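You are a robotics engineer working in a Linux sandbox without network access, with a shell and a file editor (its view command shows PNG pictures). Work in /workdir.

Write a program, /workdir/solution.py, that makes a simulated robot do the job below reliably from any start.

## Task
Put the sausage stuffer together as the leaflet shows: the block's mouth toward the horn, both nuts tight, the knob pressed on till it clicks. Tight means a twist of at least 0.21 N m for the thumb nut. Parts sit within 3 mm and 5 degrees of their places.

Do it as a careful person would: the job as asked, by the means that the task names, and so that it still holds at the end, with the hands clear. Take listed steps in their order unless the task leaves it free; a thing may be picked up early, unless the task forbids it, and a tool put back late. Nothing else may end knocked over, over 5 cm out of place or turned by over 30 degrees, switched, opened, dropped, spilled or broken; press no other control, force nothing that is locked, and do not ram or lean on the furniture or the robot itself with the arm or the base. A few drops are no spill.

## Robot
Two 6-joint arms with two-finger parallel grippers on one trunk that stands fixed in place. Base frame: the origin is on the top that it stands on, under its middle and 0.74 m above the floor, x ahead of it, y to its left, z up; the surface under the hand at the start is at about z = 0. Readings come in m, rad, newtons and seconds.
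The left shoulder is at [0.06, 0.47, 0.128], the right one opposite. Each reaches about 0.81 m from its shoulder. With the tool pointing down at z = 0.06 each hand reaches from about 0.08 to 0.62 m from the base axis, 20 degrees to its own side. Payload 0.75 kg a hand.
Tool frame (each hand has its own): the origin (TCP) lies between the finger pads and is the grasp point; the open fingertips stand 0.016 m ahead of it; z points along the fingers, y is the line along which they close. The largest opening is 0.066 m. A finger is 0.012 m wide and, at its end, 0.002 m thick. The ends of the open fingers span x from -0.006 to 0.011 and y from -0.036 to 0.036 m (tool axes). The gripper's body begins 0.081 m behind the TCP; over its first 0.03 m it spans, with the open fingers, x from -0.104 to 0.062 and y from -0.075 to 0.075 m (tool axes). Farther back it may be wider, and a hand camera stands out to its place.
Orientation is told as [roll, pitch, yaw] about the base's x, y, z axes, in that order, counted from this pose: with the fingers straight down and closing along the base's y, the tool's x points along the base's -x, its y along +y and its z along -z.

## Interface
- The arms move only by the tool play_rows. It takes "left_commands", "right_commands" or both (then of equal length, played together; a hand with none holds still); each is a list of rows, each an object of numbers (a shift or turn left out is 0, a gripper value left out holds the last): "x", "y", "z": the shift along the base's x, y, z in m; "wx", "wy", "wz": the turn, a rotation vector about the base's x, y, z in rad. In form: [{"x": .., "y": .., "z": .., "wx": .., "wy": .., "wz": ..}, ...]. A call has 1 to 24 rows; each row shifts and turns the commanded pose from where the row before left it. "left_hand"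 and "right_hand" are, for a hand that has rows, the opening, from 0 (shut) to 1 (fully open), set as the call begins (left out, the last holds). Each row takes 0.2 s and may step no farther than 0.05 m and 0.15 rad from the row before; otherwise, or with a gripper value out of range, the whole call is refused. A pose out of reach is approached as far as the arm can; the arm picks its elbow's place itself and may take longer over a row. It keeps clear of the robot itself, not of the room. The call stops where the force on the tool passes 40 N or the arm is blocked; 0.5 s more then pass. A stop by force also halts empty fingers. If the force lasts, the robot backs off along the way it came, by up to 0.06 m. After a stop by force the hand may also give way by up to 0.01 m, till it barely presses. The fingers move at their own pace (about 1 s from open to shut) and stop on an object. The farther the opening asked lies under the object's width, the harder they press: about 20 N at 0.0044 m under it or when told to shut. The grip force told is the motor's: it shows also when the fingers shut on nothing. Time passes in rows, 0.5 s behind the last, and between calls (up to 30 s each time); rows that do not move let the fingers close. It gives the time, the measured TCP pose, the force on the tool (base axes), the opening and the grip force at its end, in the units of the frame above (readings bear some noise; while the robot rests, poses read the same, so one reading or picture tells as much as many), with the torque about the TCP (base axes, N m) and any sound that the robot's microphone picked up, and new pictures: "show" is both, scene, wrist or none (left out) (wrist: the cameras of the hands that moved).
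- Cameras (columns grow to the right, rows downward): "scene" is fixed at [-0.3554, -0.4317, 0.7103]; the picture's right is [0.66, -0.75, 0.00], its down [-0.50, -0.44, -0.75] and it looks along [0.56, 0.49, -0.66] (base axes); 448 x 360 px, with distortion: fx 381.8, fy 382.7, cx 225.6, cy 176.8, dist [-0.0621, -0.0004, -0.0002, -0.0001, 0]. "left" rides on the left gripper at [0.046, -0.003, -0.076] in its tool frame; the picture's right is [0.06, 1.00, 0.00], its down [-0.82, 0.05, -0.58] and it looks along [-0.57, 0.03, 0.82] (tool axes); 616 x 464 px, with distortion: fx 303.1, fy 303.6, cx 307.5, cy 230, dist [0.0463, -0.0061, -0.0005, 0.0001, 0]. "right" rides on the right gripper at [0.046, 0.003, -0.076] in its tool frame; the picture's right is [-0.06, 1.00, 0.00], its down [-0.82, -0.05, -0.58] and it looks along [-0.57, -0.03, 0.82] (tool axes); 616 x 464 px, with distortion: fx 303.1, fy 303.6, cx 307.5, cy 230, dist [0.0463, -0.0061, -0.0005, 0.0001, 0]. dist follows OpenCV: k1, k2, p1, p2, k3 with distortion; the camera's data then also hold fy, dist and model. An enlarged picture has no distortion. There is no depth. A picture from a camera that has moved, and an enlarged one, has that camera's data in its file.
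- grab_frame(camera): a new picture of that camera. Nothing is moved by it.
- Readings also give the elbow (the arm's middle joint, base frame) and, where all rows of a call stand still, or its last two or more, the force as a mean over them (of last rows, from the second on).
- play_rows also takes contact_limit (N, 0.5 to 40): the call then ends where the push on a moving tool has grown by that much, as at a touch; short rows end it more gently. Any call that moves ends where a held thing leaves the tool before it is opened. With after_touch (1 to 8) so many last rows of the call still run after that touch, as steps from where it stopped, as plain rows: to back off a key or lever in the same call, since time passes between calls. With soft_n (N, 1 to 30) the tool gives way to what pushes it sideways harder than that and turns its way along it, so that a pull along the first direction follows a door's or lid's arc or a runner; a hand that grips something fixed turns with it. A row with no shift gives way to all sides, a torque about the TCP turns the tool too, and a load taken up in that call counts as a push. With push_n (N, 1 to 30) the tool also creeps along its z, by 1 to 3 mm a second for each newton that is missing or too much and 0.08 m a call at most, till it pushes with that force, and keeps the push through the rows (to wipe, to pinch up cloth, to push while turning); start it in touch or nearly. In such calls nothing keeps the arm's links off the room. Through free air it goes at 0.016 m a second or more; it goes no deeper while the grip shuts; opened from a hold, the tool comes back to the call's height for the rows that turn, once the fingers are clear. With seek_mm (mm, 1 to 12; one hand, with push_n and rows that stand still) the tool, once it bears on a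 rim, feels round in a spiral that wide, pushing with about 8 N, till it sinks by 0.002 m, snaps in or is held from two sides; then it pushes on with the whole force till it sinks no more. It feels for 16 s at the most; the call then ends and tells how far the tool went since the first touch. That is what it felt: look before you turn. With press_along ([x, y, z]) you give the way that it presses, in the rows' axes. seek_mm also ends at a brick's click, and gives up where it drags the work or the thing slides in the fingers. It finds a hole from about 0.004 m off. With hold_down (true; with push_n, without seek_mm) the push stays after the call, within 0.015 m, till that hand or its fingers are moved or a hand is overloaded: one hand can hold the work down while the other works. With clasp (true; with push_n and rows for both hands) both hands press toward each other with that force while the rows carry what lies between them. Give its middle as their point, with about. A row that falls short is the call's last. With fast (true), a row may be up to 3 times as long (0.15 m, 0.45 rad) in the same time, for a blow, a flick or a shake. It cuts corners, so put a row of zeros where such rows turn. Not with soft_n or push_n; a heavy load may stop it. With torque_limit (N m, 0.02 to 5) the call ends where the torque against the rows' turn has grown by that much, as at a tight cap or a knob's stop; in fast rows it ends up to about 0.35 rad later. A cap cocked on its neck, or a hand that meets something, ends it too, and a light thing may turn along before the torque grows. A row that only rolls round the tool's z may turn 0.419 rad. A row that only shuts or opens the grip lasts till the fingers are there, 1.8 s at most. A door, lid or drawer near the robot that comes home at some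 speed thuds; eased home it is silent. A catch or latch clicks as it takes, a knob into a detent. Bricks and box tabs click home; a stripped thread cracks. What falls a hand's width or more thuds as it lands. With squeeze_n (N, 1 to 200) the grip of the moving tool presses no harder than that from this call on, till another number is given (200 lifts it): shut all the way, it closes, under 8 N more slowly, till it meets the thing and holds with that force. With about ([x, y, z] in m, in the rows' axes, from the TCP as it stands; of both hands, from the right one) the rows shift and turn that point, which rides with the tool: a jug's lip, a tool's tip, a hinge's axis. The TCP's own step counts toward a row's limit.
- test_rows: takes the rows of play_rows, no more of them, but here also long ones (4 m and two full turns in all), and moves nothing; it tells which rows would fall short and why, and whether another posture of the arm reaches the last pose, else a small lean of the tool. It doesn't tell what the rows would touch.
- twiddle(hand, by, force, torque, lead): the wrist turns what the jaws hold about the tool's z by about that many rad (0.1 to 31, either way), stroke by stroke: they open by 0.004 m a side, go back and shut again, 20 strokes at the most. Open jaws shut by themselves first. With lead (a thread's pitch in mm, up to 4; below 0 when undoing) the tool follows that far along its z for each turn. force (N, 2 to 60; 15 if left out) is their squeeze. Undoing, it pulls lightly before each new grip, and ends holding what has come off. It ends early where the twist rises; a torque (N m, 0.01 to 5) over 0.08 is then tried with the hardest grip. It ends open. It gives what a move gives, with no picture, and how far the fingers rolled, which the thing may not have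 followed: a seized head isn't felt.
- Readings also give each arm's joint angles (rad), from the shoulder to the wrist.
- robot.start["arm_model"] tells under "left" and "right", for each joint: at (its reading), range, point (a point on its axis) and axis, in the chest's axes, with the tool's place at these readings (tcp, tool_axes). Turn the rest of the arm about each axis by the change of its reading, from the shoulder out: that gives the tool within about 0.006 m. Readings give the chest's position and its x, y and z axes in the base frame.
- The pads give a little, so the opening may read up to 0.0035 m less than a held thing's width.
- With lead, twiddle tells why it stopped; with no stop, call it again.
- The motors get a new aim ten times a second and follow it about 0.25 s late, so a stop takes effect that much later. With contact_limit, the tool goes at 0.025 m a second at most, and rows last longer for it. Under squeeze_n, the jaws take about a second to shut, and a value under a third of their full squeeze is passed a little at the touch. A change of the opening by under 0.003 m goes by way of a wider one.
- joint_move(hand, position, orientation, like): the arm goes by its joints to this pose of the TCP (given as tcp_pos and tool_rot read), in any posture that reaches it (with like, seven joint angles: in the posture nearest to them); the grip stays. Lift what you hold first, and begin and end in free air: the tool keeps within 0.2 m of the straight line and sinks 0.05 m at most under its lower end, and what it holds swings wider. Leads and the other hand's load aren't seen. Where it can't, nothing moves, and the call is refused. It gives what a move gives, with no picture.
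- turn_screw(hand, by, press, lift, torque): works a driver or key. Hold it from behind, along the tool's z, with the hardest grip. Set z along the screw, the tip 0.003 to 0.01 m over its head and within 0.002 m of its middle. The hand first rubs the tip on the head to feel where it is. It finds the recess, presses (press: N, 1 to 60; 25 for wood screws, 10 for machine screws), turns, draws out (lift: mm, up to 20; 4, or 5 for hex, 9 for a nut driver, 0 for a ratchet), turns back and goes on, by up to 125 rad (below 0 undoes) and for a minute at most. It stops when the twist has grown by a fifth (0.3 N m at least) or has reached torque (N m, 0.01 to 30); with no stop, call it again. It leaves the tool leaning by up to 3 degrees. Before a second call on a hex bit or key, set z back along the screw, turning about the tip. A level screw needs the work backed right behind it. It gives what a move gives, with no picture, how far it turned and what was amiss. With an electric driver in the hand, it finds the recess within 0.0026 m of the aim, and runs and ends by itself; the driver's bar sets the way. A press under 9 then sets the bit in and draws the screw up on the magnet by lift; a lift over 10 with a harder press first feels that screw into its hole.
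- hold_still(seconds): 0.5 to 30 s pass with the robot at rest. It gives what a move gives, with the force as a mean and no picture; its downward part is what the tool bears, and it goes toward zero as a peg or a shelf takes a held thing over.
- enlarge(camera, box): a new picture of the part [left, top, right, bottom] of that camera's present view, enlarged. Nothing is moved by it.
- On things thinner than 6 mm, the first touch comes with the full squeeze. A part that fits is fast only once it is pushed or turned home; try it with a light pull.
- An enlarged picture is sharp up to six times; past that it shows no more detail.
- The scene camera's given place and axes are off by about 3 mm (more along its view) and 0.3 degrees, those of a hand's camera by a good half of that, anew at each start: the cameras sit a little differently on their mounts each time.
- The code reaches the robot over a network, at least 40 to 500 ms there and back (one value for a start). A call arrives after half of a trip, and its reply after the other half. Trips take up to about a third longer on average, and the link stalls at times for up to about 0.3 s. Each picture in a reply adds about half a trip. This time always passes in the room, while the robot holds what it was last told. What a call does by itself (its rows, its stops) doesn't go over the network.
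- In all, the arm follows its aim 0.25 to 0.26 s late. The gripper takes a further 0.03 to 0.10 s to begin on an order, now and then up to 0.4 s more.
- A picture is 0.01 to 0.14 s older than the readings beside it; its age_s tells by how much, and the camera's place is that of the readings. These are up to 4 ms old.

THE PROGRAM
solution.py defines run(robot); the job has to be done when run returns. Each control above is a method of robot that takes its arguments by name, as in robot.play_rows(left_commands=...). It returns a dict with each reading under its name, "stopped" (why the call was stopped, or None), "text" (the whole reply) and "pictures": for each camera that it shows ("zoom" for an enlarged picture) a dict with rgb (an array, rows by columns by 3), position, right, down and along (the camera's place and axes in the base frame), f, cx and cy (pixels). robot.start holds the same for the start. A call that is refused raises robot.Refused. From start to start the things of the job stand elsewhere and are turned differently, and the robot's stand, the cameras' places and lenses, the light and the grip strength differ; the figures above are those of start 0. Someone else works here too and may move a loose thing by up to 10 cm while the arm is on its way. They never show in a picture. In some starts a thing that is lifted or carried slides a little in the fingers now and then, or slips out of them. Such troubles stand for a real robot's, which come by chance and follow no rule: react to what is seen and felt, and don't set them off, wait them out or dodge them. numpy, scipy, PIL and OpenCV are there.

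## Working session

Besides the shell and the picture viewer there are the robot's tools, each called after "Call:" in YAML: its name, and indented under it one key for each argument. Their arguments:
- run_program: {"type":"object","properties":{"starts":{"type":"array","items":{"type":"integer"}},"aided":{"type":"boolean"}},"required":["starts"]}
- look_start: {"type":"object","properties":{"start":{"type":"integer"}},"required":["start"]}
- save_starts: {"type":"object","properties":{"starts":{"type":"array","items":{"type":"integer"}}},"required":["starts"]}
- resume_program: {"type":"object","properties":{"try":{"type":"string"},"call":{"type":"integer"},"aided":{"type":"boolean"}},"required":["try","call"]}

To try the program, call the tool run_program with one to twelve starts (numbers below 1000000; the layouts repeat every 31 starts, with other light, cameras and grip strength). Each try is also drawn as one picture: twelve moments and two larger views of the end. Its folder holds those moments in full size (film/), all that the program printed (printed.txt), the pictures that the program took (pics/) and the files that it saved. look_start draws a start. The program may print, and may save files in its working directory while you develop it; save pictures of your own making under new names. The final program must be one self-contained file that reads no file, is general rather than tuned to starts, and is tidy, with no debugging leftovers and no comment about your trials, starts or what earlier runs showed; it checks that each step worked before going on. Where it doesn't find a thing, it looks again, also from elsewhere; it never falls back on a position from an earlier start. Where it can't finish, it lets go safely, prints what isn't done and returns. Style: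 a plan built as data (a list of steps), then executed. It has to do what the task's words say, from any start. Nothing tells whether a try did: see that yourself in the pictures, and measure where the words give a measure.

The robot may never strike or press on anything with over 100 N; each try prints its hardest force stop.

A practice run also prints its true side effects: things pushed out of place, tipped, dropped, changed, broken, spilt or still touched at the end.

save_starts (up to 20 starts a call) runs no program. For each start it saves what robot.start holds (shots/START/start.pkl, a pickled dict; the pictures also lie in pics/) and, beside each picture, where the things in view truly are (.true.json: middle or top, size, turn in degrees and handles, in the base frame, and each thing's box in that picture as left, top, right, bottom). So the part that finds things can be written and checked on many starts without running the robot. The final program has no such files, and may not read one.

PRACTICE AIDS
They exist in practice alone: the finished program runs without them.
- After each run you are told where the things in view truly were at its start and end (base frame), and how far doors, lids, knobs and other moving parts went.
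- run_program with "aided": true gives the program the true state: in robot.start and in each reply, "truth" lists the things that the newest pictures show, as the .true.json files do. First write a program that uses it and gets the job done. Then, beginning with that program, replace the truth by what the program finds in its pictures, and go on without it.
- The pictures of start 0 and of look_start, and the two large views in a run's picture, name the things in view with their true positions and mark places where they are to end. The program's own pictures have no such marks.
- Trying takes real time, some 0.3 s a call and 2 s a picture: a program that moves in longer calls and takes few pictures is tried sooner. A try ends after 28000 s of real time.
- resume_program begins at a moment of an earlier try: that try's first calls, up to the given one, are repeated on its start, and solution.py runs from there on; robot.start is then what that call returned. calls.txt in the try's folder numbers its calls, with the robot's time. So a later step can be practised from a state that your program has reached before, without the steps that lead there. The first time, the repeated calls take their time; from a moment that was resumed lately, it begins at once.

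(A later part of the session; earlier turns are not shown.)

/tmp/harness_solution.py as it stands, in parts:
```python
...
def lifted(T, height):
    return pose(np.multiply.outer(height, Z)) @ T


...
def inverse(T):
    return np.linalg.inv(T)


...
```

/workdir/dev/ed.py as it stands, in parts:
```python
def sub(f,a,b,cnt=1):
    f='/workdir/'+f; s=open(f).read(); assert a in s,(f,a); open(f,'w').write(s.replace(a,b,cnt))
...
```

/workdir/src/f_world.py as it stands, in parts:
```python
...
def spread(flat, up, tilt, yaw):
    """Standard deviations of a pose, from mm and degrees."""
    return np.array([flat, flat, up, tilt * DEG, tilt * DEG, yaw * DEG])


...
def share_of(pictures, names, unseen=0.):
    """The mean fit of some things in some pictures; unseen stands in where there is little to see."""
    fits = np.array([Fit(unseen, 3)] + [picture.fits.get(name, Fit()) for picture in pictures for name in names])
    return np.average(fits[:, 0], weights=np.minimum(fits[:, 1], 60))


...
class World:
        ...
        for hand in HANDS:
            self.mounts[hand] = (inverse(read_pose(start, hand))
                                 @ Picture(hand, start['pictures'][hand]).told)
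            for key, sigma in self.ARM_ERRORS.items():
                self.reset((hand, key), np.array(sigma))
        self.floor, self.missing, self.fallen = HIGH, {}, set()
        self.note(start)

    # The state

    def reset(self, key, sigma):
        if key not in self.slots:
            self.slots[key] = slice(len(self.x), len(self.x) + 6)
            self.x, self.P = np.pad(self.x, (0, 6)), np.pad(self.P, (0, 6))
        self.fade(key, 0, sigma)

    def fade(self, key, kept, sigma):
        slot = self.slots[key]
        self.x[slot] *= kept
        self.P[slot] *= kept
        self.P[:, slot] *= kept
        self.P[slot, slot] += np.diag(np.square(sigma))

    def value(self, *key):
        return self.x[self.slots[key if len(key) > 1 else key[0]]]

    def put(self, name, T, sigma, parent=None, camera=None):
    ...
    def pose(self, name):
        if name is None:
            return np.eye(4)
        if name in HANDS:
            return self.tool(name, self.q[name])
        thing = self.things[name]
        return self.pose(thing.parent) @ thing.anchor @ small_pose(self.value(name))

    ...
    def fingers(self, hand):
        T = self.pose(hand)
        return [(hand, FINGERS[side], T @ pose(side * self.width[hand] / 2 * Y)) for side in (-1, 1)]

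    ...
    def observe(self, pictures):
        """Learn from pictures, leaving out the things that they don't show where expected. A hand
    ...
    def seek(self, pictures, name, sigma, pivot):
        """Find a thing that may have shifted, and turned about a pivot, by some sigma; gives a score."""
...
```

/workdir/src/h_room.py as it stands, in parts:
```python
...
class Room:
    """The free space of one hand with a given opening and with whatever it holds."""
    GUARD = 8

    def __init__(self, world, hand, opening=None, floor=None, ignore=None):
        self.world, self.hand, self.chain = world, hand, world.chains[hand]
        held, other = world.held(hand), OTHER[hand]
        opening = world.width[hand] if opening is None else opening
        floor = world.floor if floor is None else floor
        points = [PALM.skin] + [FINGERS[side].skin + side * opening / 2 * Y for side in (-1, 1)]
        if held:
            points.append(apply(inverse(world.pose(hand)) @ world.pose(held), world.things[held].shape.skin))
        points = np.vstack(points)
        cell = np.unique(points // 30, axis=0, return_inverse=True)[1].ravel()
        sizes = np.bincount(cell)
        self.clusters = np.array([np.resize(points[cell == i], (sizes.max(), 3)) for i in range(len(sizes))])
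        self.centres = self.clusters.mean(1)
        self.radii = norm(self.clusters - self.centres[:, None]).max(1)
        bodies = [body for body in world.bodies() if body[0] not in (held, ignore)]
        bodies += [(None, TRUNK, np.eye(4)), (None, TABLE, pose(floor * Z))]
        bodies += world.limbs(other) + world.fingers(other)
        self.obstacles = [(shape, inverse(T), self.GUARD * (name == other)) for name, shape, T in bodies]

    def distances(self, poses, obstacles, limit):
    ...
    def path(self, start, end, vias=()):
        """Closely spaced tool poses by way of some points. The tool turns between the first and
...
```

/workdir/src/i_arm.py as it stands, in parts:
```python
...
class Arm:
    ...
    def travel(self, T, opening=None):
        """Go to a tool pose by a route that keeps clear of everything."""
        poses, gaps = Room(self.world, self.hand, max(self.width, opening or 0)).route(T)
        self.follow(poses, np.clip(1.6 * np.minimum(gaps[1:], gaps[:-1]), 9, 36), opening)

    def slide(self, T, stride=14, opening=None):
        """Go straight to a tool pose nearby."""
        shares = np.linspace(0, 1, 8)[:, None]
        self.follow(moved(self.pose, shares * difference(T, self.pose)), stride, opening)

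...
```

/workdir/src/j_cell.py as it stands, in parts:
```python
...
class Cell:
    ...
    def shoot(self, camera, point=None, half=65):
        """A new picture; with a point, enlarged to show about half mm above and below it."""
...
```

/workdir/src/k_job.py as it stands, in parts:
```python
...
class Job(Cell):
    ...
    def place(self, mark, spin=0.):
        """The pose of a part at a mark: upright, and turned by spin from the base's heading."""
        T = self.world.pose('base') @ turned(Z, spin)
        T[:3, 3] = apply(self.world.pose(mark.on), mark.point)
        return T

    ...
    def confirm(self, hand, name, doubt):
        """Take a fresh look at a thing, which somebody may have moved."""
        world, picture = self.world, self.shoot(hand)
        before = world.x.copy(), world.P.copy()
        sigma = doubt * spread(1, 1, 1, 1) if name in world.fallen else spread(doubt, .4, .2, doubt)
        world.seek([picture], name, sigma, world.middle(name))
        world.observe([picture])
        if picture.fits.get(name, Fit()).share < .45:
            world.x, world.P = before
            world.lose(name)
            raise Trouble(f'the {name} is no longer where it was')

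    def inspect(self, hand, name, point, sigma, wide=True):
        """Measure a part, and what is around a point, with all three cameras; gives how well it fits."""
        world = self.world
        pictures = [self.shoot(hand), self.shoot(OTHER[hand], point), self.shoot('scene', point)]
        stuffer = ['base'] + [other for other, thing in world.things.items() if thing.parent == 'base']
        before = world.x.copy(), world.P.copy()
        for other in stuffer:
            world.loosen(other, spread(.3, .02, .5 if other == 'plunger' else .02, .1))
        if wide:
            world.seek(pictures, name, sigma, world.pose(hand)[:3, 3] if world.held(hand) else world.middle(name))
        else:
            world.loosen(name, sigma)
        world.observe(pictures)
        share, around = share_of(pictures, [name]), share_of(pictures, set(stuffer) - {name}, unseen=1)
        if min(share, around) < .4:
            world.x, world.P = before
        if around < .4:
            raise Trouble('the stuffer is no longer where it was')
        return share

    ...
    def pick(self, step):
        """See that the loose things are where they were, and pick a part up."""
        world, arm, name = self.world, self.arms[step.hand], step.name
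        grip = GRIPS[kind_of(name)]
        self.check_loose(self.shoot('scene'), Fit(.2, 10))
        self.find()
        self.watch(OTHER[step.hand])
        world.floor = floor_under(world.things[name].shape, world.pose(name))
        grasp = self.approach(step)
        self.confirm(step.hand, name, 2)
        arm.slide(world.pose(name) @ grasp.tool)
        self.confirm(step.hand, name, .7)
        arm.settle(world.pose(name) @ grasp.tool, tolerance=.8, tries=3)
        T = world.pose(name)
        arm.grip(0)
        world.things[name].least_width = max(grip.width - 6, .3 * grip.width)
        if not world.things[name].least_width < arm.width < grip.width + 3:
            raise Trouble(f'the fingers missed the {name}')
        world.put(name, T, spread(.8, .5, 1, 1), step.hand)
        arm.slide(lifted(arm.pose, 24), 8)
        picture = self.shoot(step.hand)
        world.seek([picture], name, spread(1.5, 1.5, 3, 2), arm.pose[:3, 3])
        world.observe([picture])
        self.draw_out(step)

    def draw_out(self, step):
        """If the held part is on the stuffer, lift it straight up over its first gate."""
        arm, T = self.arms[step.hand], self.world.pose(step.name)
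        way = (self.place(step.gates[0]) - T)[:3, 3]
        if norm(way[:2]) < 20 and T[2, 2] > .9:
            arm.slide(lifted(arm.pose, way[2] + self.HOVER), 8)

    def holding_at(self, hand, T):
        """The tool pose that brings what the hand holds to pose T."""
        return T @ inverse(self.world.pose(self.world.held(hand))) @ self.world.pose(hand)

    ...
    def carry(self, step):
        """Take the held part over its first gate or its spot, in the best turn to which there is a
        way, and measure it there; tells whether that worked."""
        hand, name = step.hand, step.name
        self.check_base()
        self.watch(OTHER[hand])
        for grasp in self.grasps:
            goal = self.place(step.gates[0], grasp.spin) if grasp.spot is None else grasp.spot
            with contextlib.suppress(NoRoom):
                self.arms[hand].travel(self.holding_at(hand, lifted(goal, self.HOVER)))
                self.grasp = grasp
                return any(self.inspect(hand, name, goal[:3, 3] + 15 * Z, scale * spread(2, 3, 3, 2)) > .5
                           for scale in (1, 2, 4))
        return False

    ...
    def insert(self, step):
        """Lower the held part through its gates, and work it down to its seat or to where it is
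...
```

```bash
cd /workdir && cat src/c_parts.py; cat dev/dry.py; cat dev/lgap.py; cat dev/ed.py
```

```text
from b_shape import *
# ---------------------------------------------------------------------------------------------
# The kit and the robot. The base's frame lies under its pocket, x along the posts, horn to -y
# ---------------------------------------------------------------------------------------------

BOARD = 10.
PLATE = 16.
POST = 64.
POST_TOP = 197.8
HIGH = POST_TOP + 10
ROD_TOP = 175.
PEGGED = ('sleeve', 'bush', 'nut')


def base_shape():
    shape = Shape(2 * np.pi)
    fillet = 3.5
    corners = [(73, 43, 12, 0, 1), (-73, 43, 12, 1, 2), (-73, -28, 12, 2, 3), (-32, -46, -6, 1, 0),
               (-16, -82, 10, 2, 3), (16, -82, 10, 3, 4), (32, -46, -6, 2, 1), (73, -28, 12, 3, 4)]
    for z, up in ((PLATE - fillet, 1), (fillet + .6, -1)):
        for (x, y, radius, begin, end), following in zip(corners, corners[1:] + corners[:1]):
            arc = np.array([begin, end]) * np.pi / 2
            shape.ring((x, y), abs(radius - fillet), z, (0, up), (np.sign(radius), 0), RED, arc,
                       rounding=fillet)
            out = np.sign(radius) * np.array([np.cos(arc[1]), np.sin(arc[1]), 0])
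            shape.line([x, y, z] + (radius - fillet) * out,
                       [*following[:2], z] + (following[2] - fillet) * out, up * Z, out, RED,
                       rounding=fillet)
    shape.bodies += [box((-81, 81), (-36, 51), (0, 15)), box((-23, 23), (-89, 0), (0, 15))]
    for side in (-1, 1):
        at = (side * POST, 0)
        shape.flanks(at, (9, 35), (9, 109), ANY)
        shape.ring(at, 9, 109, (0, 1), (1, 0), ANY, crease=True)
        shape.bodies.append(Cylinder(at, 9, PLATE, 109))
        shape.pin(4, 109, POST_TOP, 1.3, at)
        for front, back, half in ((-37, -29, 18), (-86, -78, 16.5)):
            x = side * half
            shape.line((x, front, PLATE), (x, front, 43), -Y, side * X, ANY)
            shape.line((x, back, PLATE), (x, back, 43), Y, side * X, ANY)
            shape.line((x, front, 43), (x, back, 43), Z, side * X, ANY, crease=True)
            shape.bodies.append(box((x, x - 7 * side), (front, back), (PLATE, 43)))
    return shape


def block_shape():
    shape = Shape(2 * np.pi)
    shape.brick((-23, 23), (-23, 23), (0, 33.7), WHITE, rounding=2)
    shape.bodies = [box((-22.2, 22.2), (-22.2, 22.2), (1, 33)), Cylinder(AXIS, 12, 33, 41)]
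    shape.hole(8.9, 41.8)
    mouth = Shape()
    mouth.ring(AXIS, 9.4, 0, (0, 1), (-.01, 1), LIGHT, crease=True)
    shape.include(mouth, pose((0, -23, 18), X * np.pi / 2))
    return shape


def horn_shape():
    """The frame lies in the middle of the flange's face; the tube points to -y."""
    upright = Shape()
    upright.drum(13.4, 0, 4.1, ANY, crease=True)
    profile = [(9.5, 4.1), (9.5, 20), (8, 45), (8, 85)]
    for start, end in zip(profile, profile[1:]):
        upright.flanks(AXIS, start, end, ANY)
    upright.ring(AXIS, 8, 85, (0, 1), (1, 0), ANY, crease=True)
    shape = Shape(2 * np.pi)
    shape.spindle = Y
    shape.include(upright, turned(X, np.pi / 2))
    for piece in ([(13.4, 0), (13.4, 4.1)], profile[:3], profile[2:]):
        shape.bodies.append(Hull([(radius * np.cos(angle), -y, radius * np.sin(angle))
                                  for radius, y in piece for angle in np.arange(12) * 30 * DEG]))
    return shape


def barrel_shape():
    shape = Shape()
    shape.drum(38.15, .5, 99.4, ANY, bore=35.6, crease=True)
    shape.hole(35.1, 98.6, ANY)
    shape.hole(14.95, 3.5, ANY)
    shape.hole(14.95, .5, ANY, up=-1)
    shape.bodies.append(Cylinder(AXIS, 37, .5, 3.5, bore=15))
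    return shape


def plunger_shape():
    shape = Shape()
    shape.drum(34.25, 1, 19.8, WHITE)
    for z, way in ((7.4, .01), (12.3, -.01)):
        shape.ring(AXIS, 34.25, z, (1, 0), (1, way), ANY, crease=True)
    shape.pin(6, 19.8, ROD_TOP, 1.8)
    return shape


def lid_shape():
    shape = Shape()
    shape.drum(38.3, 5.8, 9.5, DARK, bore=6.5)
    shape.drum(15.6, 9.5, 25.4, ANY, bore=6.5, foot=False, crease=True)
    shape.drum(34, .5, 5.8, ANY, bore=6.5)
    shape.hole(6.85, 25.4)
    shape.hole(6.85, .5, up=-1)
    return shape


def sleeve_shape():
    shape = Shape()
    shape.drum(8.85, .3, 60.5, DARK)
    shape.hole(4.55, 60.5)
    shape.hole(4.55, .3, up=-1)
    return shape


def bar_shape():
    shape = Shape(np.pi)
    shape.brick((-79.8, 79.8), (-16.8, 16.8), (.3, 11.9), RED)
    for x, radius in ((-POST, 4.9), (0, 10.65), (POST, 4.9)):
        shape.hole(radius, 11.9, ANY, (x, 0))
    return shape


def bush_shape():
    shape = Shape()
    shape.drum(14.9, 11, 21.9, ANY, crease=True)
    shape.drum(9.9, .5, 11, ANY, crease=True)
    shape.hole(6.6, 21.9, ANY)
    shape.hole(6.6, .5, ANY, up=-1)
    return shape


def nut_shape():
    shape = Shape()
    shape.drum(15.7, 5, 17.7, DARK)
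    shape.drum(8, .3, 5, ANY, crease=True)
    shape.hole(4.5, 17.7)
    shape.hole(4.5, .3, up=-1)
    return shape


def knob_shape():
    shape = Shape()
    shape.flanks(AXIS, (16, 1), (16, 17), ANY)
    shape.flanks(AXIS, (21.85, 22.5), (21.85, 32), ANY)
    shape.ring(AXIS, 16, .5, (0, -1), (1, 0), ANY)
    shape.ring(AXIS, 21.85, 22.5, (.7, -1), (1, 0), ANY)
    shape.ring(AXIS, 17.85, 32, (.8, 1), (1, 0), ANY, rounding=4)
    shape.ring(AXIS, 12, 41.3, (0, 1), (1, 1), ANY)
    shape.hole(6.5, .5, ANY, up=-1)
    shape.bodies += [Cylinder(AXIS, 16, .5, 38), Cylinder(AXIS, 21.6, 22.5, 32), Cylinder(AXIS, 12, 38, 41.3)]
    return shape


def leaflet_shape():
    sheet, slope = Shape(), turned(X, -30 * DEG)
    sheet.brick((-210, 210), (0, 2), (0, 305), WHITE)
    shape = Shape(2 * np.pi)
    shape.include(sheet, slope)
    shape.bodies.append(Hull([*apply(slope, sheet.bodies[0].corners), (-210, 300, 0), (210, 300, 0)]))
    return shape


def trunk_shape():
    shape = Shape()
    shape.bodies = [Cylinder(AXIS, 46, 0, 45), Cylinder(AXIS, 38, 45, 85),
                    Hull([(x + 24 * np.cos(angle), 24 * np.sin(angle), z)
                          for x, z in ((3, 60), (-170, 620)) for angle in np.arange(8) * 45 * DEG])]
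    shape.bodies += [Cylinder((60, y), radius, 0, top)
                     for y in (-470, 470) for radius, top in ((112, 15), (64, 125), (50, 150))]
    return shape


def finger_shape(side):
    """One finger in tool axes, with the inner face of its tip at y = 0."""
    shape, flip = Shape(), np.array([1, side, 1])
    shape.line(flip * (-2, .17, 14), flip * (-23.13, 5.95, -45), -side * Y, -X, DARK)
    shape.line(flip * (-1, -.13, 16), flip * (6, -.13, 16), -side * Y, Z, DARK)
    shape.line(flip * (8.73, 4.3, 14), flip * (16.36, 18.19, -22), unit(X + .25 * Z), side * Y, DARK)
    sections = (((-2, 8), (0, 3), 16), ((-14, 17), (3.7, 18), -22), ((-23, 24), (5.5, 24), -46),
                ((-23, 24), (5.5, 25), -70))
    shape.bodies = [Hull([flip * (x, y, z) for xs, ys, z in sections for x in xs for y in ys]),
                    Hull([flip * (21 + 9.5 * np.cos(angle), y, 9.5 * np.sin(angle) - 40)
                          for y in (5, 24) for angle in np.arange(8) * 45 * DEG])]
    return shape


def palm_shape():
    """Rail, motor, wrist, bracket and camera of a gripper, in tool axes."""
    shape = Shape(grain=11)
    shape.bodies = [box((-17, 21), (-75, 75), (-98, -68)), box((-31, 35), (-30, 30), (-100, -90)),
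                    box((-28, 28), (-22, 22), (-150, -98)), box((-30, 30), (-30, 30), (-225, -150)),
                    box((-104, -58), (-24, 24), (-148, -100)), box((-60, -28), (-15, 15), (-142, -118)),
                    box((20, 62), (-10, 10), (-93, -72))]
    return shape


SHAPES = dict(base=base_shape(), block=block_shape(), horn=horn_shape(), barrel=barrel_shape(),
              plunger=plunger_shape(), lid=lid_shape(), sleeve=sleeve_shape(), bar=bar_shape(),
              bush=bush_shape(), nut=nut_shape(), knob=knob_shape(), leaflet=leaflet_shape())
TRUNK, PALM = trunk_shape(), palm_shape()
FINGERS = {side: finger_shape(side) for side in (-1, 1)}
LIMB, LIMB_RADIUS, TABLE = Shape(), 32, Shape()
LIMB.bodies.append(Cylinder(AXIS, LIMB_RADIUS, -10, 310))
TABLE.bodies.append(box((-1000, 1000), (-1000, 1000), (-1000, 0)))


def kind_of(name):
    """Parts of one kind are told apart by a number."""
    return name.split()[0]
"""dry.py [-f] starts : plan only; -f puts each part in a random fallen pose"""
import sys,os; sys.path[:0]=['/workdir/src','/workdir/dev']
os.environ['OMP_NUM_THREADS']=os.environ['OPENBLAS_NUM_THREADS']='1'
from k_job import *
from truth import truth_things
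import pickle,json,time
np.set_printoptions(linewidth=200,suppress=True,precision=1)
class Fake:
    class Refused(Exception): pass
    def __init__(s,start): s.start=start; s.rows=0
import h_room,k_job,inspect as _i
COST=[]
def spy(*a):
    c,g=h_room.choose_grasps(*a); COST.append((c,g and g[0].tool)); return c,g
k_job.choose_grasps=spy
W=[0]; LINE=[]
def play(self,aims,opening=None,**k):
    self.aim=self.world.q[self.hand]=aims[-1]; self.heard='snap'
    if opening is not None: self.world.width[self.hand]=opening or W[0]
    return True
Arm.play=play; Arm.SLACK=Arm.DRAG=Arm.SAG=np.zeros(6); Arm.reset_aim=Arm.can_reach=lambda *a:True
no=lambda *a,**k:1
Job.confirm=Job.inspect=Job.check_base=Job.check_loose=Job.shoot=World.seek=World.observe=World.lose=no
old=Job.choose
def choose(s,step):
    COST.clear(); gs=old(s,step); g=gs[0]; c=[c for c,t in COST if t is g.tool][0]
    LINE.append('%s%d/%d=%d%s%s'%(step.hand[0],round(np.arccos(np.clip(-g.tool[2,2],-1,1))/DEG)*np.sign(g.tool[2,0]),g.goal,c,'t'*(g.opening!=GRIPS[kind_of(step.name)].opening),'' if g.spot is None else 'UP' if g.spot[2,2]>.9 else 'LIE')); return gs
Job.choose=choose
oc=Job.carry
def carry(s,step):
    r=oc(s,step); k=([g is s.grasp for g in s.grasps]+[True]).index(True)
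    if k or not r: LINE.append('ALT%d%s'%(k,r))
    return r
Job.carry=carry
F='-f' in sys.argv
for s in map(int,[a for a in sys.argv[1:] if a[0]!='-']):
    seed=s; s%=100; d=pickle.load(open(f'/workdir/shots/{s}/start.pkl','rb')); job=Job(Fake(d),PLAN); w=job.world; rng=np.random.default_rng(seed)
    T=truth_things(json.load(open(f'/workdir/shots/{s}/pics/000_scene.true.json'))['things'])
    if seed>=100:
        for h in HANDS:
            for key in ('offset','foot'): w.x[w.slots[h,key]]=rng.normal(size=6)*World.ARM_ERRORS[key]*.8
        def jit(names,a,b):
            c=np.mean([T[k][:3,3] for k in names],axis=0)*[1,1,0]; M=pose(c+rng.uniform(-a,a,3)*[1,1,0],rng.uniform(-b,b)*DEG*Z)@pose(-c)
            for k in names: T[k]=M@T[k]
        L=[k for k in T if k in('block','barrel','plunger','lid')]; jit(['base'],12,10); jit(L,5,1); jit([k for k in T if k not in L+['base','leaflet']],8,4); jit(['leaflet'],8,4)
    print('START',seed,T['base'][:3,3],round(bearing(T['base'][:3,0])/DEG),len(T))
    if len(T)<14: continue
    for k in T: w.put(k,T[k],np.zeros(6))
    job.homes={n:U for n,_,U in w.bodies()}
    w.floor=10; line=''
    for step in PLAN:
        if not step.gates: continue
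        t=time.time(); name=step.name; kind=kind_of(name); W[0]=GRIPS[kind].width; LINE.clear(); sh=SHAPES[kind]; info=''
        while F:
            r=rests(kind,True); U=r[-1] if kind not in('horn','bar','lid') else r[0]; l=lookalikes(kind,U,True); U=l[rng.integers(len(l))] if kind=='block' else U
            if kind in('nut','bush','knob'): U=turned(X,rng.choice([90,180])*DEG)
            U=turned(Z,rng.uniform(0,7))@U; p=T[name][:3,3]+rng.uniform(0,.8)*(T['base'][:3,3]-T[name][:3,3])+rng.normal(size=3)*30
            U=pose(p-apply(U,sh.middle))@U; U=lifted(U,rng.choice([0,10])-lowest(sh,U))
            if all(x.distance(apply(inverse(V)@U,sh.skin)).min()>3 for n,x,V in w.bodies()+[(0,TRUNK,np.eye(4))] if n!=name): w.put(name,U,np.zeros(6)); info=f'{w.middle(name)} {U[:3,2]}'; break
        try:
            job.park(step.hand); job.bring(step); job.insert(step); job.release(step)
        except Trouble as e:
            LINE.append('T:'+str(e)[4:28])
            try:
                assert not w.held(step.hand); job.park(step.hand); step=step._replace(hand=OTHER[step.hand]); job.bring(step); job.insert(step); job.release(step)
            except (Trouble,AssertionError) as e:
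                LINE.append('FAIL:'+str(e)[4:28]); w.put(name,job.place(step.seat),np.zeros(6),'base')
        job.tried=[]
        if F: print('  ',name,info,*LINE,'%.0fs'%(time.time()-t),flush=True)
        line+=f'{name[:3]} {" ".join(LINE)} '
    F or print('   ',line,flush=True)
"""least gap of hands/arms to the true leaflet along the commanded paths"""
from rp import *
for d in sorted(sum((glob.glob('/workdir/runs/%s*'%r) for r in sys.argv[1:]),[])):
    s=int(d.split('start')[-1]); L=start_truth(s%31)['leaflet']; sh=SHAPES['leaflet']
    w=thaw(pickle.load(open(sorted(glob.glob(d+'/cp*.pkl'))[-1],'rb'))[3]); log=pickle.load(open(d+'/log.pkl','rb')); out=[]; last=None
    for n,name,k,r in log:
        if name=='play_rows':
            h='left' if 'left_commands' in k else 'right'; T=read_pose(r,h); best=(99,)
            for row in k[h+'_commands'][::-1]:
                w.q[h]=w.chains[h].solve(T); w.width[h]=1000*r[h+'_grip_width']
                for i,(_,shape,U) in enumerate(w.limbs(h)+w.fingers(h)):
                    best=min(best,(round(float(sh.distance(apply(inverse(L)@U,shape.skin)).min())),n,h,('palm','upper','fore','f','f')[i]))
                T=moved(T,-np.array([row[a] for a in ('x','y','z','wx','wy','wz')])*[1000,1000,1000,1,1,1])
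            out.append(best)
    print(d[-12:],'leaflet err',(difference(w.pose('leaflet'),L)*D6)[[0,1,5]],sorted(out)[:3],flush=True)
def sub(f,a,b,cnt=1):
    f='/workdir/'+f; s=open(f).read(); assert a in s,(f,a); open(f,'w').write(s.replace(a,b,cnt))
def between(f,a,b,new):
    f='/workdir/'+f; s=open(f).read(); i=s.index(a); j=s.index(b,i+1) if b else len(s); open(f,'w').write(s[:i]+new+s[j:])
```

```bash
cd /workdir && cp -r src src_old5 && cat dev/lf.py; cat dev/mk.py; cat dev/sum.sh; cat dev/build.py; sed -n 1,206p src/b_shape.py | grep -n "class \|def " 
```

```text
from rp import *
import re,collections
from multiprocessing import Pool
jobs=[]
for f in sorted(sum((glob.glob(f'/workdir/runs/{r}_*/printed.txt') for r in sys.argv[1:]),[])):
    state=None
    for l in open(f):
        if l.startswith('STEP'): name=l.split(None,3)[3].strip(); act=l.split()[2]; state=None
        if re.match(r' +grip \d+ 0 ',l) and act in('fit','press'): state='lift'
        if l.startswith('    look') and state: jobs.append((f.split('/')[-2],int(l.split()[1]),name)); state=None
def one(j):
    run,n,name=j; out=[]
    if not os.path.exists(f'/workdir/runs/{run}/look%04ds.pkl'%n): return
    for mode in (0,1):
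        w,pics,a,tr=load('',f'/workdir/runs/{run}/look%04ds.pkl'%n); h=pics[0].camera; T=w.pose(name); pv=w.pose(h)[:3,3]
        if mode: w.seek(pics,name,spread(.4,12,1,.5),pv)
        w.seek(pics,name,spread(1.5,1.5,3,2),pv); w.observe(pics)
        out.append((pics[0].fits.get(name,Fit()).share,apply(w.pose(name)@inverse(T),pv)-pv))
    return j,out
res=[r for r in Pool(2).map(one,jobs) if r]
by=collections.defaultdict(list)
for j,o in res: by[kind_of(j[2])].append((o[0][0],o[1][0],o[0][1][2],o[1][1][2]))
for k,v in by.items(): v=np.array(v); print(k,len(v),'share',(100*np.median(v[:,:2],0)).round(),'min',(100*v[:,:2].min(0)).round(),'dz med',np.median(v[:,2:],0),'p90 abs',np.percentile(abs(v[:,2:]),90,axis=0))
for j,o in res:
    if abs(o[1][1]).max()>3 or o[1][0]<o[0][0]-.12: print(j,'%.2f'%o[0][0],o[0][1],'%.2f'%o[1][0],o[1][1])
"""mk.py LAST [run cp] [extra.py]"""
import sys,glob,base64,zlib,pickle
sys.path.insert(0,'/workdir/dev')
from build import build
a=sys.argv[1:]; ex=[x for x in a if x.endswith('.py')]; a=[x for x in a if x not in ex]
blob=None; homes=[]
if len(a)>1:
    raw=open(glob.glob(f'/workdir/runs/{a[1]}*')[0]+'/cp%02d.pkl'%int(a[2]),'rb').read(); blob=base64.b85encode(zlib.compress(raw)); print('resume at call',pickle.loads(raw)[1])
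if 0:
    from rp import homes_of; homes=[h.tolist() for h in homes_of(a[1])]
open('/tmp/cfg.py','w').write(f'HOMES=list(np.array({homes}))\nLAST={a[0]}\nRESUME={blob!r}\n')
build(sorted(glob.glob('/workdir/src/*.py'))+['/tmp/cfg.py','/workdir/dev/harness.py']+ex)
for d in /workdir/runs/$1_*; do echo "== $(basename $d) $(grep -c placed $d/printed.txt) steps; $(grep '  twist' $d/printed.txt | awk '{printf "%s ", $2}') $(grep ^END $d/printed.txt)"; grep -v -E "^ +(look|seek|route|follow|nudge|push|grip|lowered|grasp|gap|wide|twist)|^ *$|^CHECK|^STEP|^END|placed|identify False|torque grew|heard: snap" $d/printed.txt | cut -c1-${2:-150} | head -${3:-14}; done
import sys,re,glob
def build(files,out='/workdir/solution.py'):
    text=''
    for f in files:
        s=re.sub(r'^from [a-z]_\w+ import \*\n','',open(f).read(),flags=re.M)
        text+=('\n\n' if text else '')+s.strip('\n')+'\n'
    open(out,'w').write(text); compile(text,out,'exec'); print(len(text.splitlines()),'lines')
if __name__=='__main__': build(sys.argv[1:])
13:def spaced(start, end, spacing):
17:def circle(radius, z, count=8):
21:class Cylinder:
24:    def __init__(self, at, radius, low, high, bore=0.):
27:    def crossed(self, eye, rays, slack):
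43:    def distance(self, points):
49:    def surface(self, spacing):
55:class Hull:
58:    def __init__(self, corners):
63:    def crossed(self, eye, rays, slack):
70:    def distance(self, points):
73:    def surface(self, spacing):
84:def box(x, y, z):
88:class Shape:
93:    def __init__(self, period=0., grain=7):
100:    def axis(self):
104:    def middle(self):
108:    def skin(self):
111:    def edge(self, points, tangent, first, second, length, tone, rounding=0., crease=False):
118:    def fractions(self, length):
122:    def line(self, start, end, first, second, tone, **how):
127:    def ring(self, at, radius, z, first, second, tone, arc=(0, 2 * np.pi), **how):
136:    def flanks(self, at, start, end, tone):
143:    def drum(self, radius, low, high, tone, bore=0., foot=True, crease=False):
151:    def pin(self, radius, low, high, bevel, at=AXIS):
159:    def hole(self, radius, z, tone=LIGHT, at=AXIS, up=1):
162:    def brick(self, x, y, z, tone, rounding=0.):
172:    def include(self, other, T):
179:    def outline(self, eye):
199:    def hides(self, eye, points, slack):
205:    def distance(self, points):
```

```bash
cd /workdir/dev && cat > /tmp/e1.py <<'EOF'
import sys; sys.path.insert(0,'/workdir/dev')
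from ed import *
sub('src/h_room.py','''    GUARD = 8
''','''    GUARD, LEAFLET_DOUBT = 8, 12
''')
sub('src/h_room.py','''        self.obstacles = [(shape, inverse(T), self.GUARD * (name == other)) for name, shape, T in bodies]
''','''        margins = {other: self.GUARD, 'leaflet': self.LEAFLET_DOUBT}
        self.obstacles = [(shape, inverse(T), margins.get(name, 0)) for name, shape, T in bodies]
''')
sub('src/k_job.py','''        picture = self.shoot(step.hand)
        world.seek([picture], name, spread(1.5, 1.5, 3, 2), arm.pose[:3, 3])
        world.observe([picture])
        self.draw_out(step)
''','''        self.measure_hold(step.hand, name)
        self.draw_out(step)
''')
sub('src/k_job.py','''    def inspect(self, hand, name, point, sigma, wide=True):
''','''    def measure_hold(self, hand, name):
        """See how a part hangs in the fingers. It takes a far better fit to believe that it slid down."""
        world, picture = self.world, self.shoot(hand)
        before, outcomes = world.state, []
        for slid in (False, True):
            world.state = before
            if slid:
                world.seek([picture], name, spread(.4, 12, 1, .5), world.pose(hand)[:3, 3])
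            world.seek([picture], name, spread(1.5, 1.5, 3, 2), world.pose(hand)[:3, 3])
            world.observe([picture])
            outcomes.append((share_of([picture], [name]) - .18 * slid, world.state))
        world.state = max(outcomes, key=lambda outcome: outcome[0])[1]

    def inspect(self, hand, name, point, sigma, wide=True):
''')
sub('src/f_world.py','''    # The state

''','''    # The state

    @property
    def state(self):
        return self.x.copy(), self.P.copy()

    @state.setter
    def state(self, state):
        self.x, self.P = (part.copy() for part in state)

''')
for f in ('src/k_job.py','src/j_cell.py'):
    sub(f,'before = world.x.copy(), world.P.copy()','before = world.state',99)
    sub(f,'world.x, world.P = before','world.state = before',99)
sub('src/k_job.py','''        for grasp in self.grasps:
            goal = self.place(step.gates[0], grasp.spin) if grasp.spot is None else grasp.spot
            with contextlib.suppress(NoRoom):
                self.arms[hand].travel(self.holding_at(hand, lifted(goal, self.HOVER)))
                self.grasp = grasp
''','''        for grasp, spare in itertools.product(self.grasps, (18, 0)):
            goal = self.place(step.gates[0], grasp.spin) if grasp.spot is None else grasp.spot
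            with contextlib.suppress(NoRoom):
                self.arms[hand].travel(self.holding_at(hand, lifted(goal, self.HOVER + spare)))
                self.arms[hand].slide(self.holding_at(hand, lifted(goal, self.HOVER)), 8)
                self.grasp = grasp
''')
EOF
python3 /tmp/e1.py; grep -n "world.x\|world.P" /workdir/src/[g-k]*.py; cat harness.py
```

```text
import pickle, base64, zlib, time, traceback, copy
np.set_printoptions(linewidth=200, suppress=True, formatter={'float': lambda v: '%.1f' % v})
D6 = np.array([1, 1, 1, 1 / DEG, 1 / DEG, 1 / DEG])
LOG = []; QUIET = [False, 0]
class Spy:
    def __init__(s, robot): s.r, s.start, s.Refused, s.n, s.t, s.truth = robot, robot.start, robot.Refused, 0, 0, None
    def __getattr__(s, name):
        def f(**k):
            s.n += 1; r = getattr(s.r, name)(**k); LOG.append((s.n, name, k, {a: b for a, b in r.items() if a not in ('pictures', 'truth')})); s.t = r.get('time', s.t); s.truth = r.get('truth') or s.truth
            if 'time' in r:
                odd = [l for l in r['text'].split('\n') if not l.startswith(('time', 'left_', 'right_', 'chest', 'stops so', 'left joints allow', 'right joints allow'))]
                if odd or r['stopped']: print('      !', s.n, name, odd, r['stopped'] if str(r['stopped']) not in str(odd) else '')
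            return r
        return f
def overlay(w, pic, gamma=.75):
    im = (255 * (pic.rgb[:, :, ::-1] / 255) ** gamma).astype(np.uint8).copy(); h = pic.camera
    seen = w.outline(pic, w.bodies() + w.fingers('left') + w.fingers('right'), w.screens(h) + w.bodies())
    for u in seen.pixel: cv2.circle(im, tuple(np.round(u * 16).astype(int)), 12, (0, 255, 0), -1, cv2.LINE_AA, 4)
    return im
def wrap_method(cls, name, after=None, before=None):
    if not hasattr(cls, name): return
    old = getattr(cls, name)
    def new(self, *a, **k):
        m = before(self, *a, **k) if before else None
        r = old(self, *a, **k)
        if after: after(self, r, m, *a, **k)
        return r
    setattr(cls, name, new)
def pack(p):
    d = {k: v for k, v in vars(p).items() if k not in ('rgb', 'fields', 'slope', 'fits')}; d['png'] = cv2.imencode('.png', p.rgb.astype(np.uint8))[1]; return d
def instrument(spy):
    def pre(w, pics, *a, **k):
        if not QUIET[0]: pickle.dump((w, [pack(p) for p in pics], a, k, spy.truth), open('look%04d%s.pkl' % (spy.n, 's' if a else ''), 'wb'))
        return {n: w.pose(n) for n in list(w.things) + list(HANDS)}
    def post(w, r, m, pics, *a, **k):
        names = [n for n in w.things if any(n in p.fits for p in pics)]
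        main = [n for n in names if w.things[n].parent or n == 'base' or any(p.fits.get(n, Fit(1)).share < .5 and p.fits[n].size > 15 for p in pics) or norm(difference(w.pose(n), m[n])[:3]) > .6]
        print('    look', spy.n, ''.join(p.camera[0] for p in pics), ' '.join('%s %s%s' % (n, ','.join('%d/%d' % (100 * p.fits[n].share, p.fits[n].size) if n in p.fits else '-' for p in pics), difference(w.pose(n), m[n]) * D6 if norm(difference(w.pose(n), m[n]) * D6) > .7 else '') for n in main))
        for p in pics: cv2.imwrite('ov%04d%s.jpg' % (spy.n, p.camera[0]), overlay(w, p))
    wrap_method(World, 'observe', post, pre)
    wrap_method(World, 'seek', lambda w, r, m, pics, name, *a: QUIET[0] or print('    seek', name, round(r, 2), difference(w.pose(name), m[name]) * D6), pre)
    wrap_method(Cell, 'identify', lambda c, r, m, h, name, T, fallen: (r and not fallen) or print('    identify', r, name, (c.world.pose(name) if r else T)[:3, 2:].T.ravel()))
    def weigh_pre(c, p, name, T, sigma):
        if QUIET[1] != spy.n: pre(c.world, [p], name, T, sigma, 'weigh')
        QUIET[:] = True, spy.n
    wrap_method(Cell, 'weigh', lambda *a: QUIET.__setitem__(0, False), weigh_pre)
    wrap_method(Room, 'route', lambda s, r, m, *a: print('    route', s.hand, len(r[0]), 'gap', r[1].min().round(1), 'to', r[0][-1][:3, 3], 'cpu %.1f' % (time.process_time() - m)), lambda *a: time.process_time())
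    wrap_method(Arm, 'nudge', lambda s, r, m, T, rows=1, free=True: print('      nudge' if free else '      push ', spy.n, 'z %.1f' % s.pose[2, 3], 'err', difference(s.pose, T)[:3], 'F', np.array(s.reply[s.hand + '_contact_force']), 'w %.1f' % s.width))
    wrap_method(Arm, 'follow', lambda s, r, m, P, *a: print('      follow', spy.n, 'err', difference(s.pose, P[-1]) * D6, 'w %.1f' % s.width))
    wrap_method(Arm, 'grip', lambda s, r, m, o, **k: print('      grip', spy.n, o, s.width, s.reply[s.hand + '_grip_force']))
    wrap_method(Arm, 'twist', lambda s, r, m, *a: print('    twist', round(r, 2), 'q6 %.2f' % s.q[5], 'w', s.width))
    wrap_method(Job, 'nut_gap', lambda s, r, m, step: print('      gap %.1f' % r, 'in tool', (inverse(s.world.pose(step.hand)) @ s.world.pose(step.name))[:3, 3]))
    wrap_method(Job, 'lower', lambda s, r, m, *a, **k: print('    lowered, left %.1f' % r))
    wrap_method(Job, 'choose', lambda s, r, m, step: print('    grasp tilt' if r[0].spot is None else '  RELOCATE', '%.0f' % (np.arctan2(r[0].tool[2, 0], -r[0].tool[2, 2]) / DEG), apply(r[0].tool, PAD), 'open', r[0].opening, 'goal', r[0].goal, '' if r[0].spot is None else r[0].spot[:3, 2:].T.ravel(), step.hand, 'tries', len(s.tried), 'cpu %.0f' % (time.process_time() - m)), lambda *a: time.process_time())
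def checkpoint(job, spy, i):
    state = {k: v for k, v in vars(job).items() if k not in ('robot', 'arms', 'lenses', 'plan')}
    lenses = {c: {k: v for k, v in vars(p).items() if k not in ('rgb', 'fields', 'slope')} for c, p in job.lenses.items()}
    world = dict(vars(state.pop('world')))
    world['things'] = {n: {k: v for k, v in vars(t).items() if k != 'shape'} for n, t in world['things'].items()}
    world['chains'] = {h: vars(c) for h, c in world['chains'].items()}
    state['grasp'] = None; state['grasps'] = []
    pickle.dump((i, spy.n, state, world, lenses, {h: {k: v for k, v in vars(a).items() if isinstance(v, (np.ndarray, float, int))} for h, a in job.arms.items()}), open('cp%02d.pkl' % i, 'wb'))
    print('CHECKPOINT', i, 'call', spy.n, 't', spy.t, 'cpu %.0f' % time.process_time())
def blank(cls, d):
    o = cls.__new__(cls); o.__dict__.update(d); return o
def thaw(world):
    w = blank(World, world); w.chains = {h: blank(Chain, c) for h, c in w.chains.items()}
    w.things = {n: blank(Thing, dict(t, shape=SHAPES[t['kind']])) for n, t in w.things.items()}; return w
def freeze(w):
    d = dict(vars(w)); d['things'] = {n: {k: v for k, v in vars(t).items() if k != 'shape'} for n, t in w.things.items()}
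    d['chains'] = {h: vars(c) for h, c in w.chains.items()}; return d
World.__reduce__ = lambda w: (dict, (freeze(w),))
def restore(spy, blob):
    i, n, state, world, lenses, aims = pickle.loads(zlib.decompress(base64.b85decode(blob)))
    job = blank(Job, state); job.robot = spy; job.world = thaw(world); spy.n = n
    job.grasp = None; job.plan = PLAN; job.homes = getattr(job, 'homes', None) or HOMES
    job.lenses = {c: blank(Picture, d) for c, d in lenses.items()}
    job.arms = {h: Arm(spy, job.world, h) for h in HANDS}
    for h in HANDS: vars(job.arms[h]).update(dict(dict(aim_known=True), **aims[h]))
    return job, i
def run(robot):
    spy = Spy(robot); instrument(spy); job = None
    try:
        if RESUME: job, first = restore(spy, RESUME)
        else: job, first = Job(spy, PLAN), -1
        if 'prepare' in globals(): prepare(job)
        for i, step in list(enumerate(PLAN, -1))[first + 1:LAST + 1]:
            if i >= 0: checkpoint(job, spy, i)
            print('STEP', i, step.action, step.name)
            if not job.perform(step): raise Trouble('gave up')
            if step.name in job.world.things: print('  placed', step.name, (inverse(job.world.pose('base')) @ job.world.pose(step.name))[:3, 3])
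        if LAST < 15: checkpoint(job, spy, LAST)
        if 'extra' in globals(): extra(job)
    except Exception as e:
        print('FAILED', spy.n, repr(e)); isinstance(e, Trouble) or print(traceback.format_exc()[-900:])
    pickle.dump(LOG, open('log.pkl', 'wb'))
    print('END t', spy.t, 'cpu %.0f' % time.process_time()); print(' ' * 2500)
```

```bash
cd /workdir && grep -v -E "^ +(route|follow|nudge|push)" runs/039_start405/printed.txt | awk '/STEP 4/,0' | cut -c1-220 | head -70
```

```text
STEP 4 fit plunger
    look 164 s base 74/83 block 46/4 barrel 61/51 horn 53/11
    grasp tilt -5 [0.0 0.0 120.0] open 38 goal 0  left tries 0 cpu 4
    seek plunger 0.93 [0.0 -0.8 0.0 -0.0 0.0 -0.0]
    look 167 l base 99/1
    seek plunger 0.92 [-0.0 -0.3 0.0 -0.0 -0.0 -0.0]
    look 169 l 
      grip 173 0 11.0 28.7
    seek plunger 0.63 [0.4 1.4 1.6 0.4 0.1 -0.0]
    look 175 l plunger 53/227
    look 176 s base 81/309 block 31/15 barrel 71/191 plunger 33/143 horn 83/44
    seek plunger 0.48 [0.2 -0.2 -9.4 0.1 0.6 0.0]
    look 180 lrs base 81/42,92/145,78/237 barrel 14/52,23/193,38/161 plunger 52/202,50/339,57/273[0.6 -0.1 -0.6 -0.3 -0.7 -0.0] horn 43/20,-,-
    lowered, left -0.1
    lowered, left 15.9
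    seek plunger 0.75 [-0.8 3.4 -3.5 1.4 0.3 -0.0]
    look 196 lrs base 88/28,96/163,79/247 barrel 22/202,13/298,10/237 plunger 62/104,98/88,88/52 horn 53/23,-,-
    lowered, left 12.8
    seek plunger 0.77 [-0.6 3.1 -1.9 1.2 0.3 -0.0]
    look 201 lrs base 93/27,95/173,79/252 barrel 21/202,14/304,10/240 plunger 66/101,98/88,86/51 horn 23/14,-,-
    lowered, left 10.4
    seek plunger 0.78 [-0.7 2.9 -0.7 1.1 0.3 -0.0]
    look 206 lrs base 94/26,96/187,79/258 barrel 17/187,13/308,11/243 plunger 69/99,99/88,77/50 horn 9/8,-,-
    lowered, left 9.5
    seek plunger 0.84 [-0.4 2.1 -3.9 0.9 0.2 -0.0]
    look 211 lrs base 92/25,96/188,79/258 barrel 23/191,14/308,10/243 plunger 91/95,98/89,88/50[-0.3 1.0 -0.6 0.5 0.3 -0.0] horn 11/6,-,-
    lowered, left 5.1
      grip 217 24 24.0 0.0
    seek plunger 0.66 [-1.5 2.1 0.3 0.1 0.1 -0.0]
    look 221 lrs base 88/31,93/217,80/270 barrel 23/176,13/320,11/236 plunger 72/105,99/120,36/123[0.4 0.3 0.5 -0.2 -0.5 0.0] horn -,90/2,-
    seek plunger 0.84 [-2.1 4.9 0.1 1.7 0.7 -0.0]
    look 224 lrs base 84/31,95/216,80/270 barrel 20/172,14/319,13/249 plunger 93/112,99/123,84/90[-0.1 0.7 0.0 0.3 0.0 -0.0]
  placed plunger [1.7 -1.0 58.4]
CHECKPOINT 5 call 224 t 358.1 cpu 136
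STEP 5 fit lid
    look 225 s base 53/82 block 32/4 barrel 28/49 plunger 78/15 horn 47/11
    grasp tilt 0 [0.0 0.0 21.0] open 52 goal 0  left tries 0 cpu 2
    seek lid 0.84 [-0.2 0.5 -0.0 0.0 -0.0 0.0]
    look 228 l base 81/108 block 47/14 horn 52/25
    seek lid 0.86 [0.1 -0.0 -0.1 -0.0 -0.0 -0.0]
    look 230 l base 96/38
      grip 233 0 30.700000000000003 29.0
    seek lid 0.79 [-0.6 -2.0 1.0 -0.9 0.6 -0.0]
    look 235 l base 85/68 block 23/10 lid 89/196
    look 236 s base 68/308 block 19/15 barrel 19/182 plunger 78/62 horn 43/43
    seek lid 0.64 [0.1 0.3 0.2 0.9 -0.9 -0.0]
    look 240 lrs base 91/45,94/64,74/80 barrel 30/42,-,13/66 plunger 99/3,98/82,92/62 lid 88/197,61/235,57/144[0.2 -0.1 -0.0 -0.6 0.5 -0.0] horn 48/37,-,-
    lowered, left 1.3
    lowered, left -1.2
    lowered, left 1.4
    lowered, left 0.7
      grip 259 43.2 43.2 0.0
    seek lid 0.05 [0.0 0.0 0.0 0.0 0.0 0.0]
    look 263 lrs base 83/108,87/148,80/239 barrel 32/17,12/80,32/72 plunger 96/71,96/80,81/25 lid 17/153,4/135,9/105 horn 54/50,-,-
    seek lid 0.11 [0.0 0.0 0.0 0.0 0.0 0.0]
    look 266 lrs base 83/107,88/150,80/241 barrel 80/16,13/82,29/72[-0.2 -0.9 0.0 -0.0 0.0 -0.0] plunger 94/71,97/79,77/23 lid 13/151,4/135,11/86 horn 55/50,-,-
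fit lid: the lid is not in its place
      grip 268 43.2 43.2 0.0
    look 270 s base 71/308 block 27/15 barrel 19/182 plunger 79/52 horn 43/43
    seek lid 0.06 [0.0 0.0 0.0 0.0 0.0 0.0]
    look 273 lrs base 89/111,88/174,81/247 barrel 88/13,12/90,27/91[-0.1 -0.8 0.0 -0.0 0.0 -0.0] plunger 91/49,99/79,91/48 horn 54/45,-,- lid 13/146,5/157,11/93
    seek lid 0.07 [0.0 0.0 0.0 0.0 0.0 0.0]
    look 276 lrs base 92/57,95/67,77/87 barrel 29/78,-,13/72 plunger 6/12,98/67,89/52 horn 47/45,-,- lid 19/233,4/238,10/122
    seek lid 0.05 [0.0 0.0 0.0 0.0 0.0 0.0]
    look 279 lrs base 89/105,92/160,80/237 barrel 89/13,13/171,21/145[-0.2 -0.7 0.0 -0.0 0.0 0.0] plunger 94/47,98/80,93/42 horn 52/45,-,- lid 17/170,7/244,11/179
    look 281 l base 87/202 barrel 18/177 plunger 36/71 horn 31/25
    look 283 l base 89/197 barrel 28/186 plunger 28/74 horn 40/21
    look 286 l base 85/162 barrel 21/195 plunger 72/65 horn 45/33
    look 288 l base 78/270 block 97/2 barrel 22/186 plunger 78/81 horn 65/59
    look 291 l base 89/244 block 36/8 barrel 25/187 plunger 71/80
```

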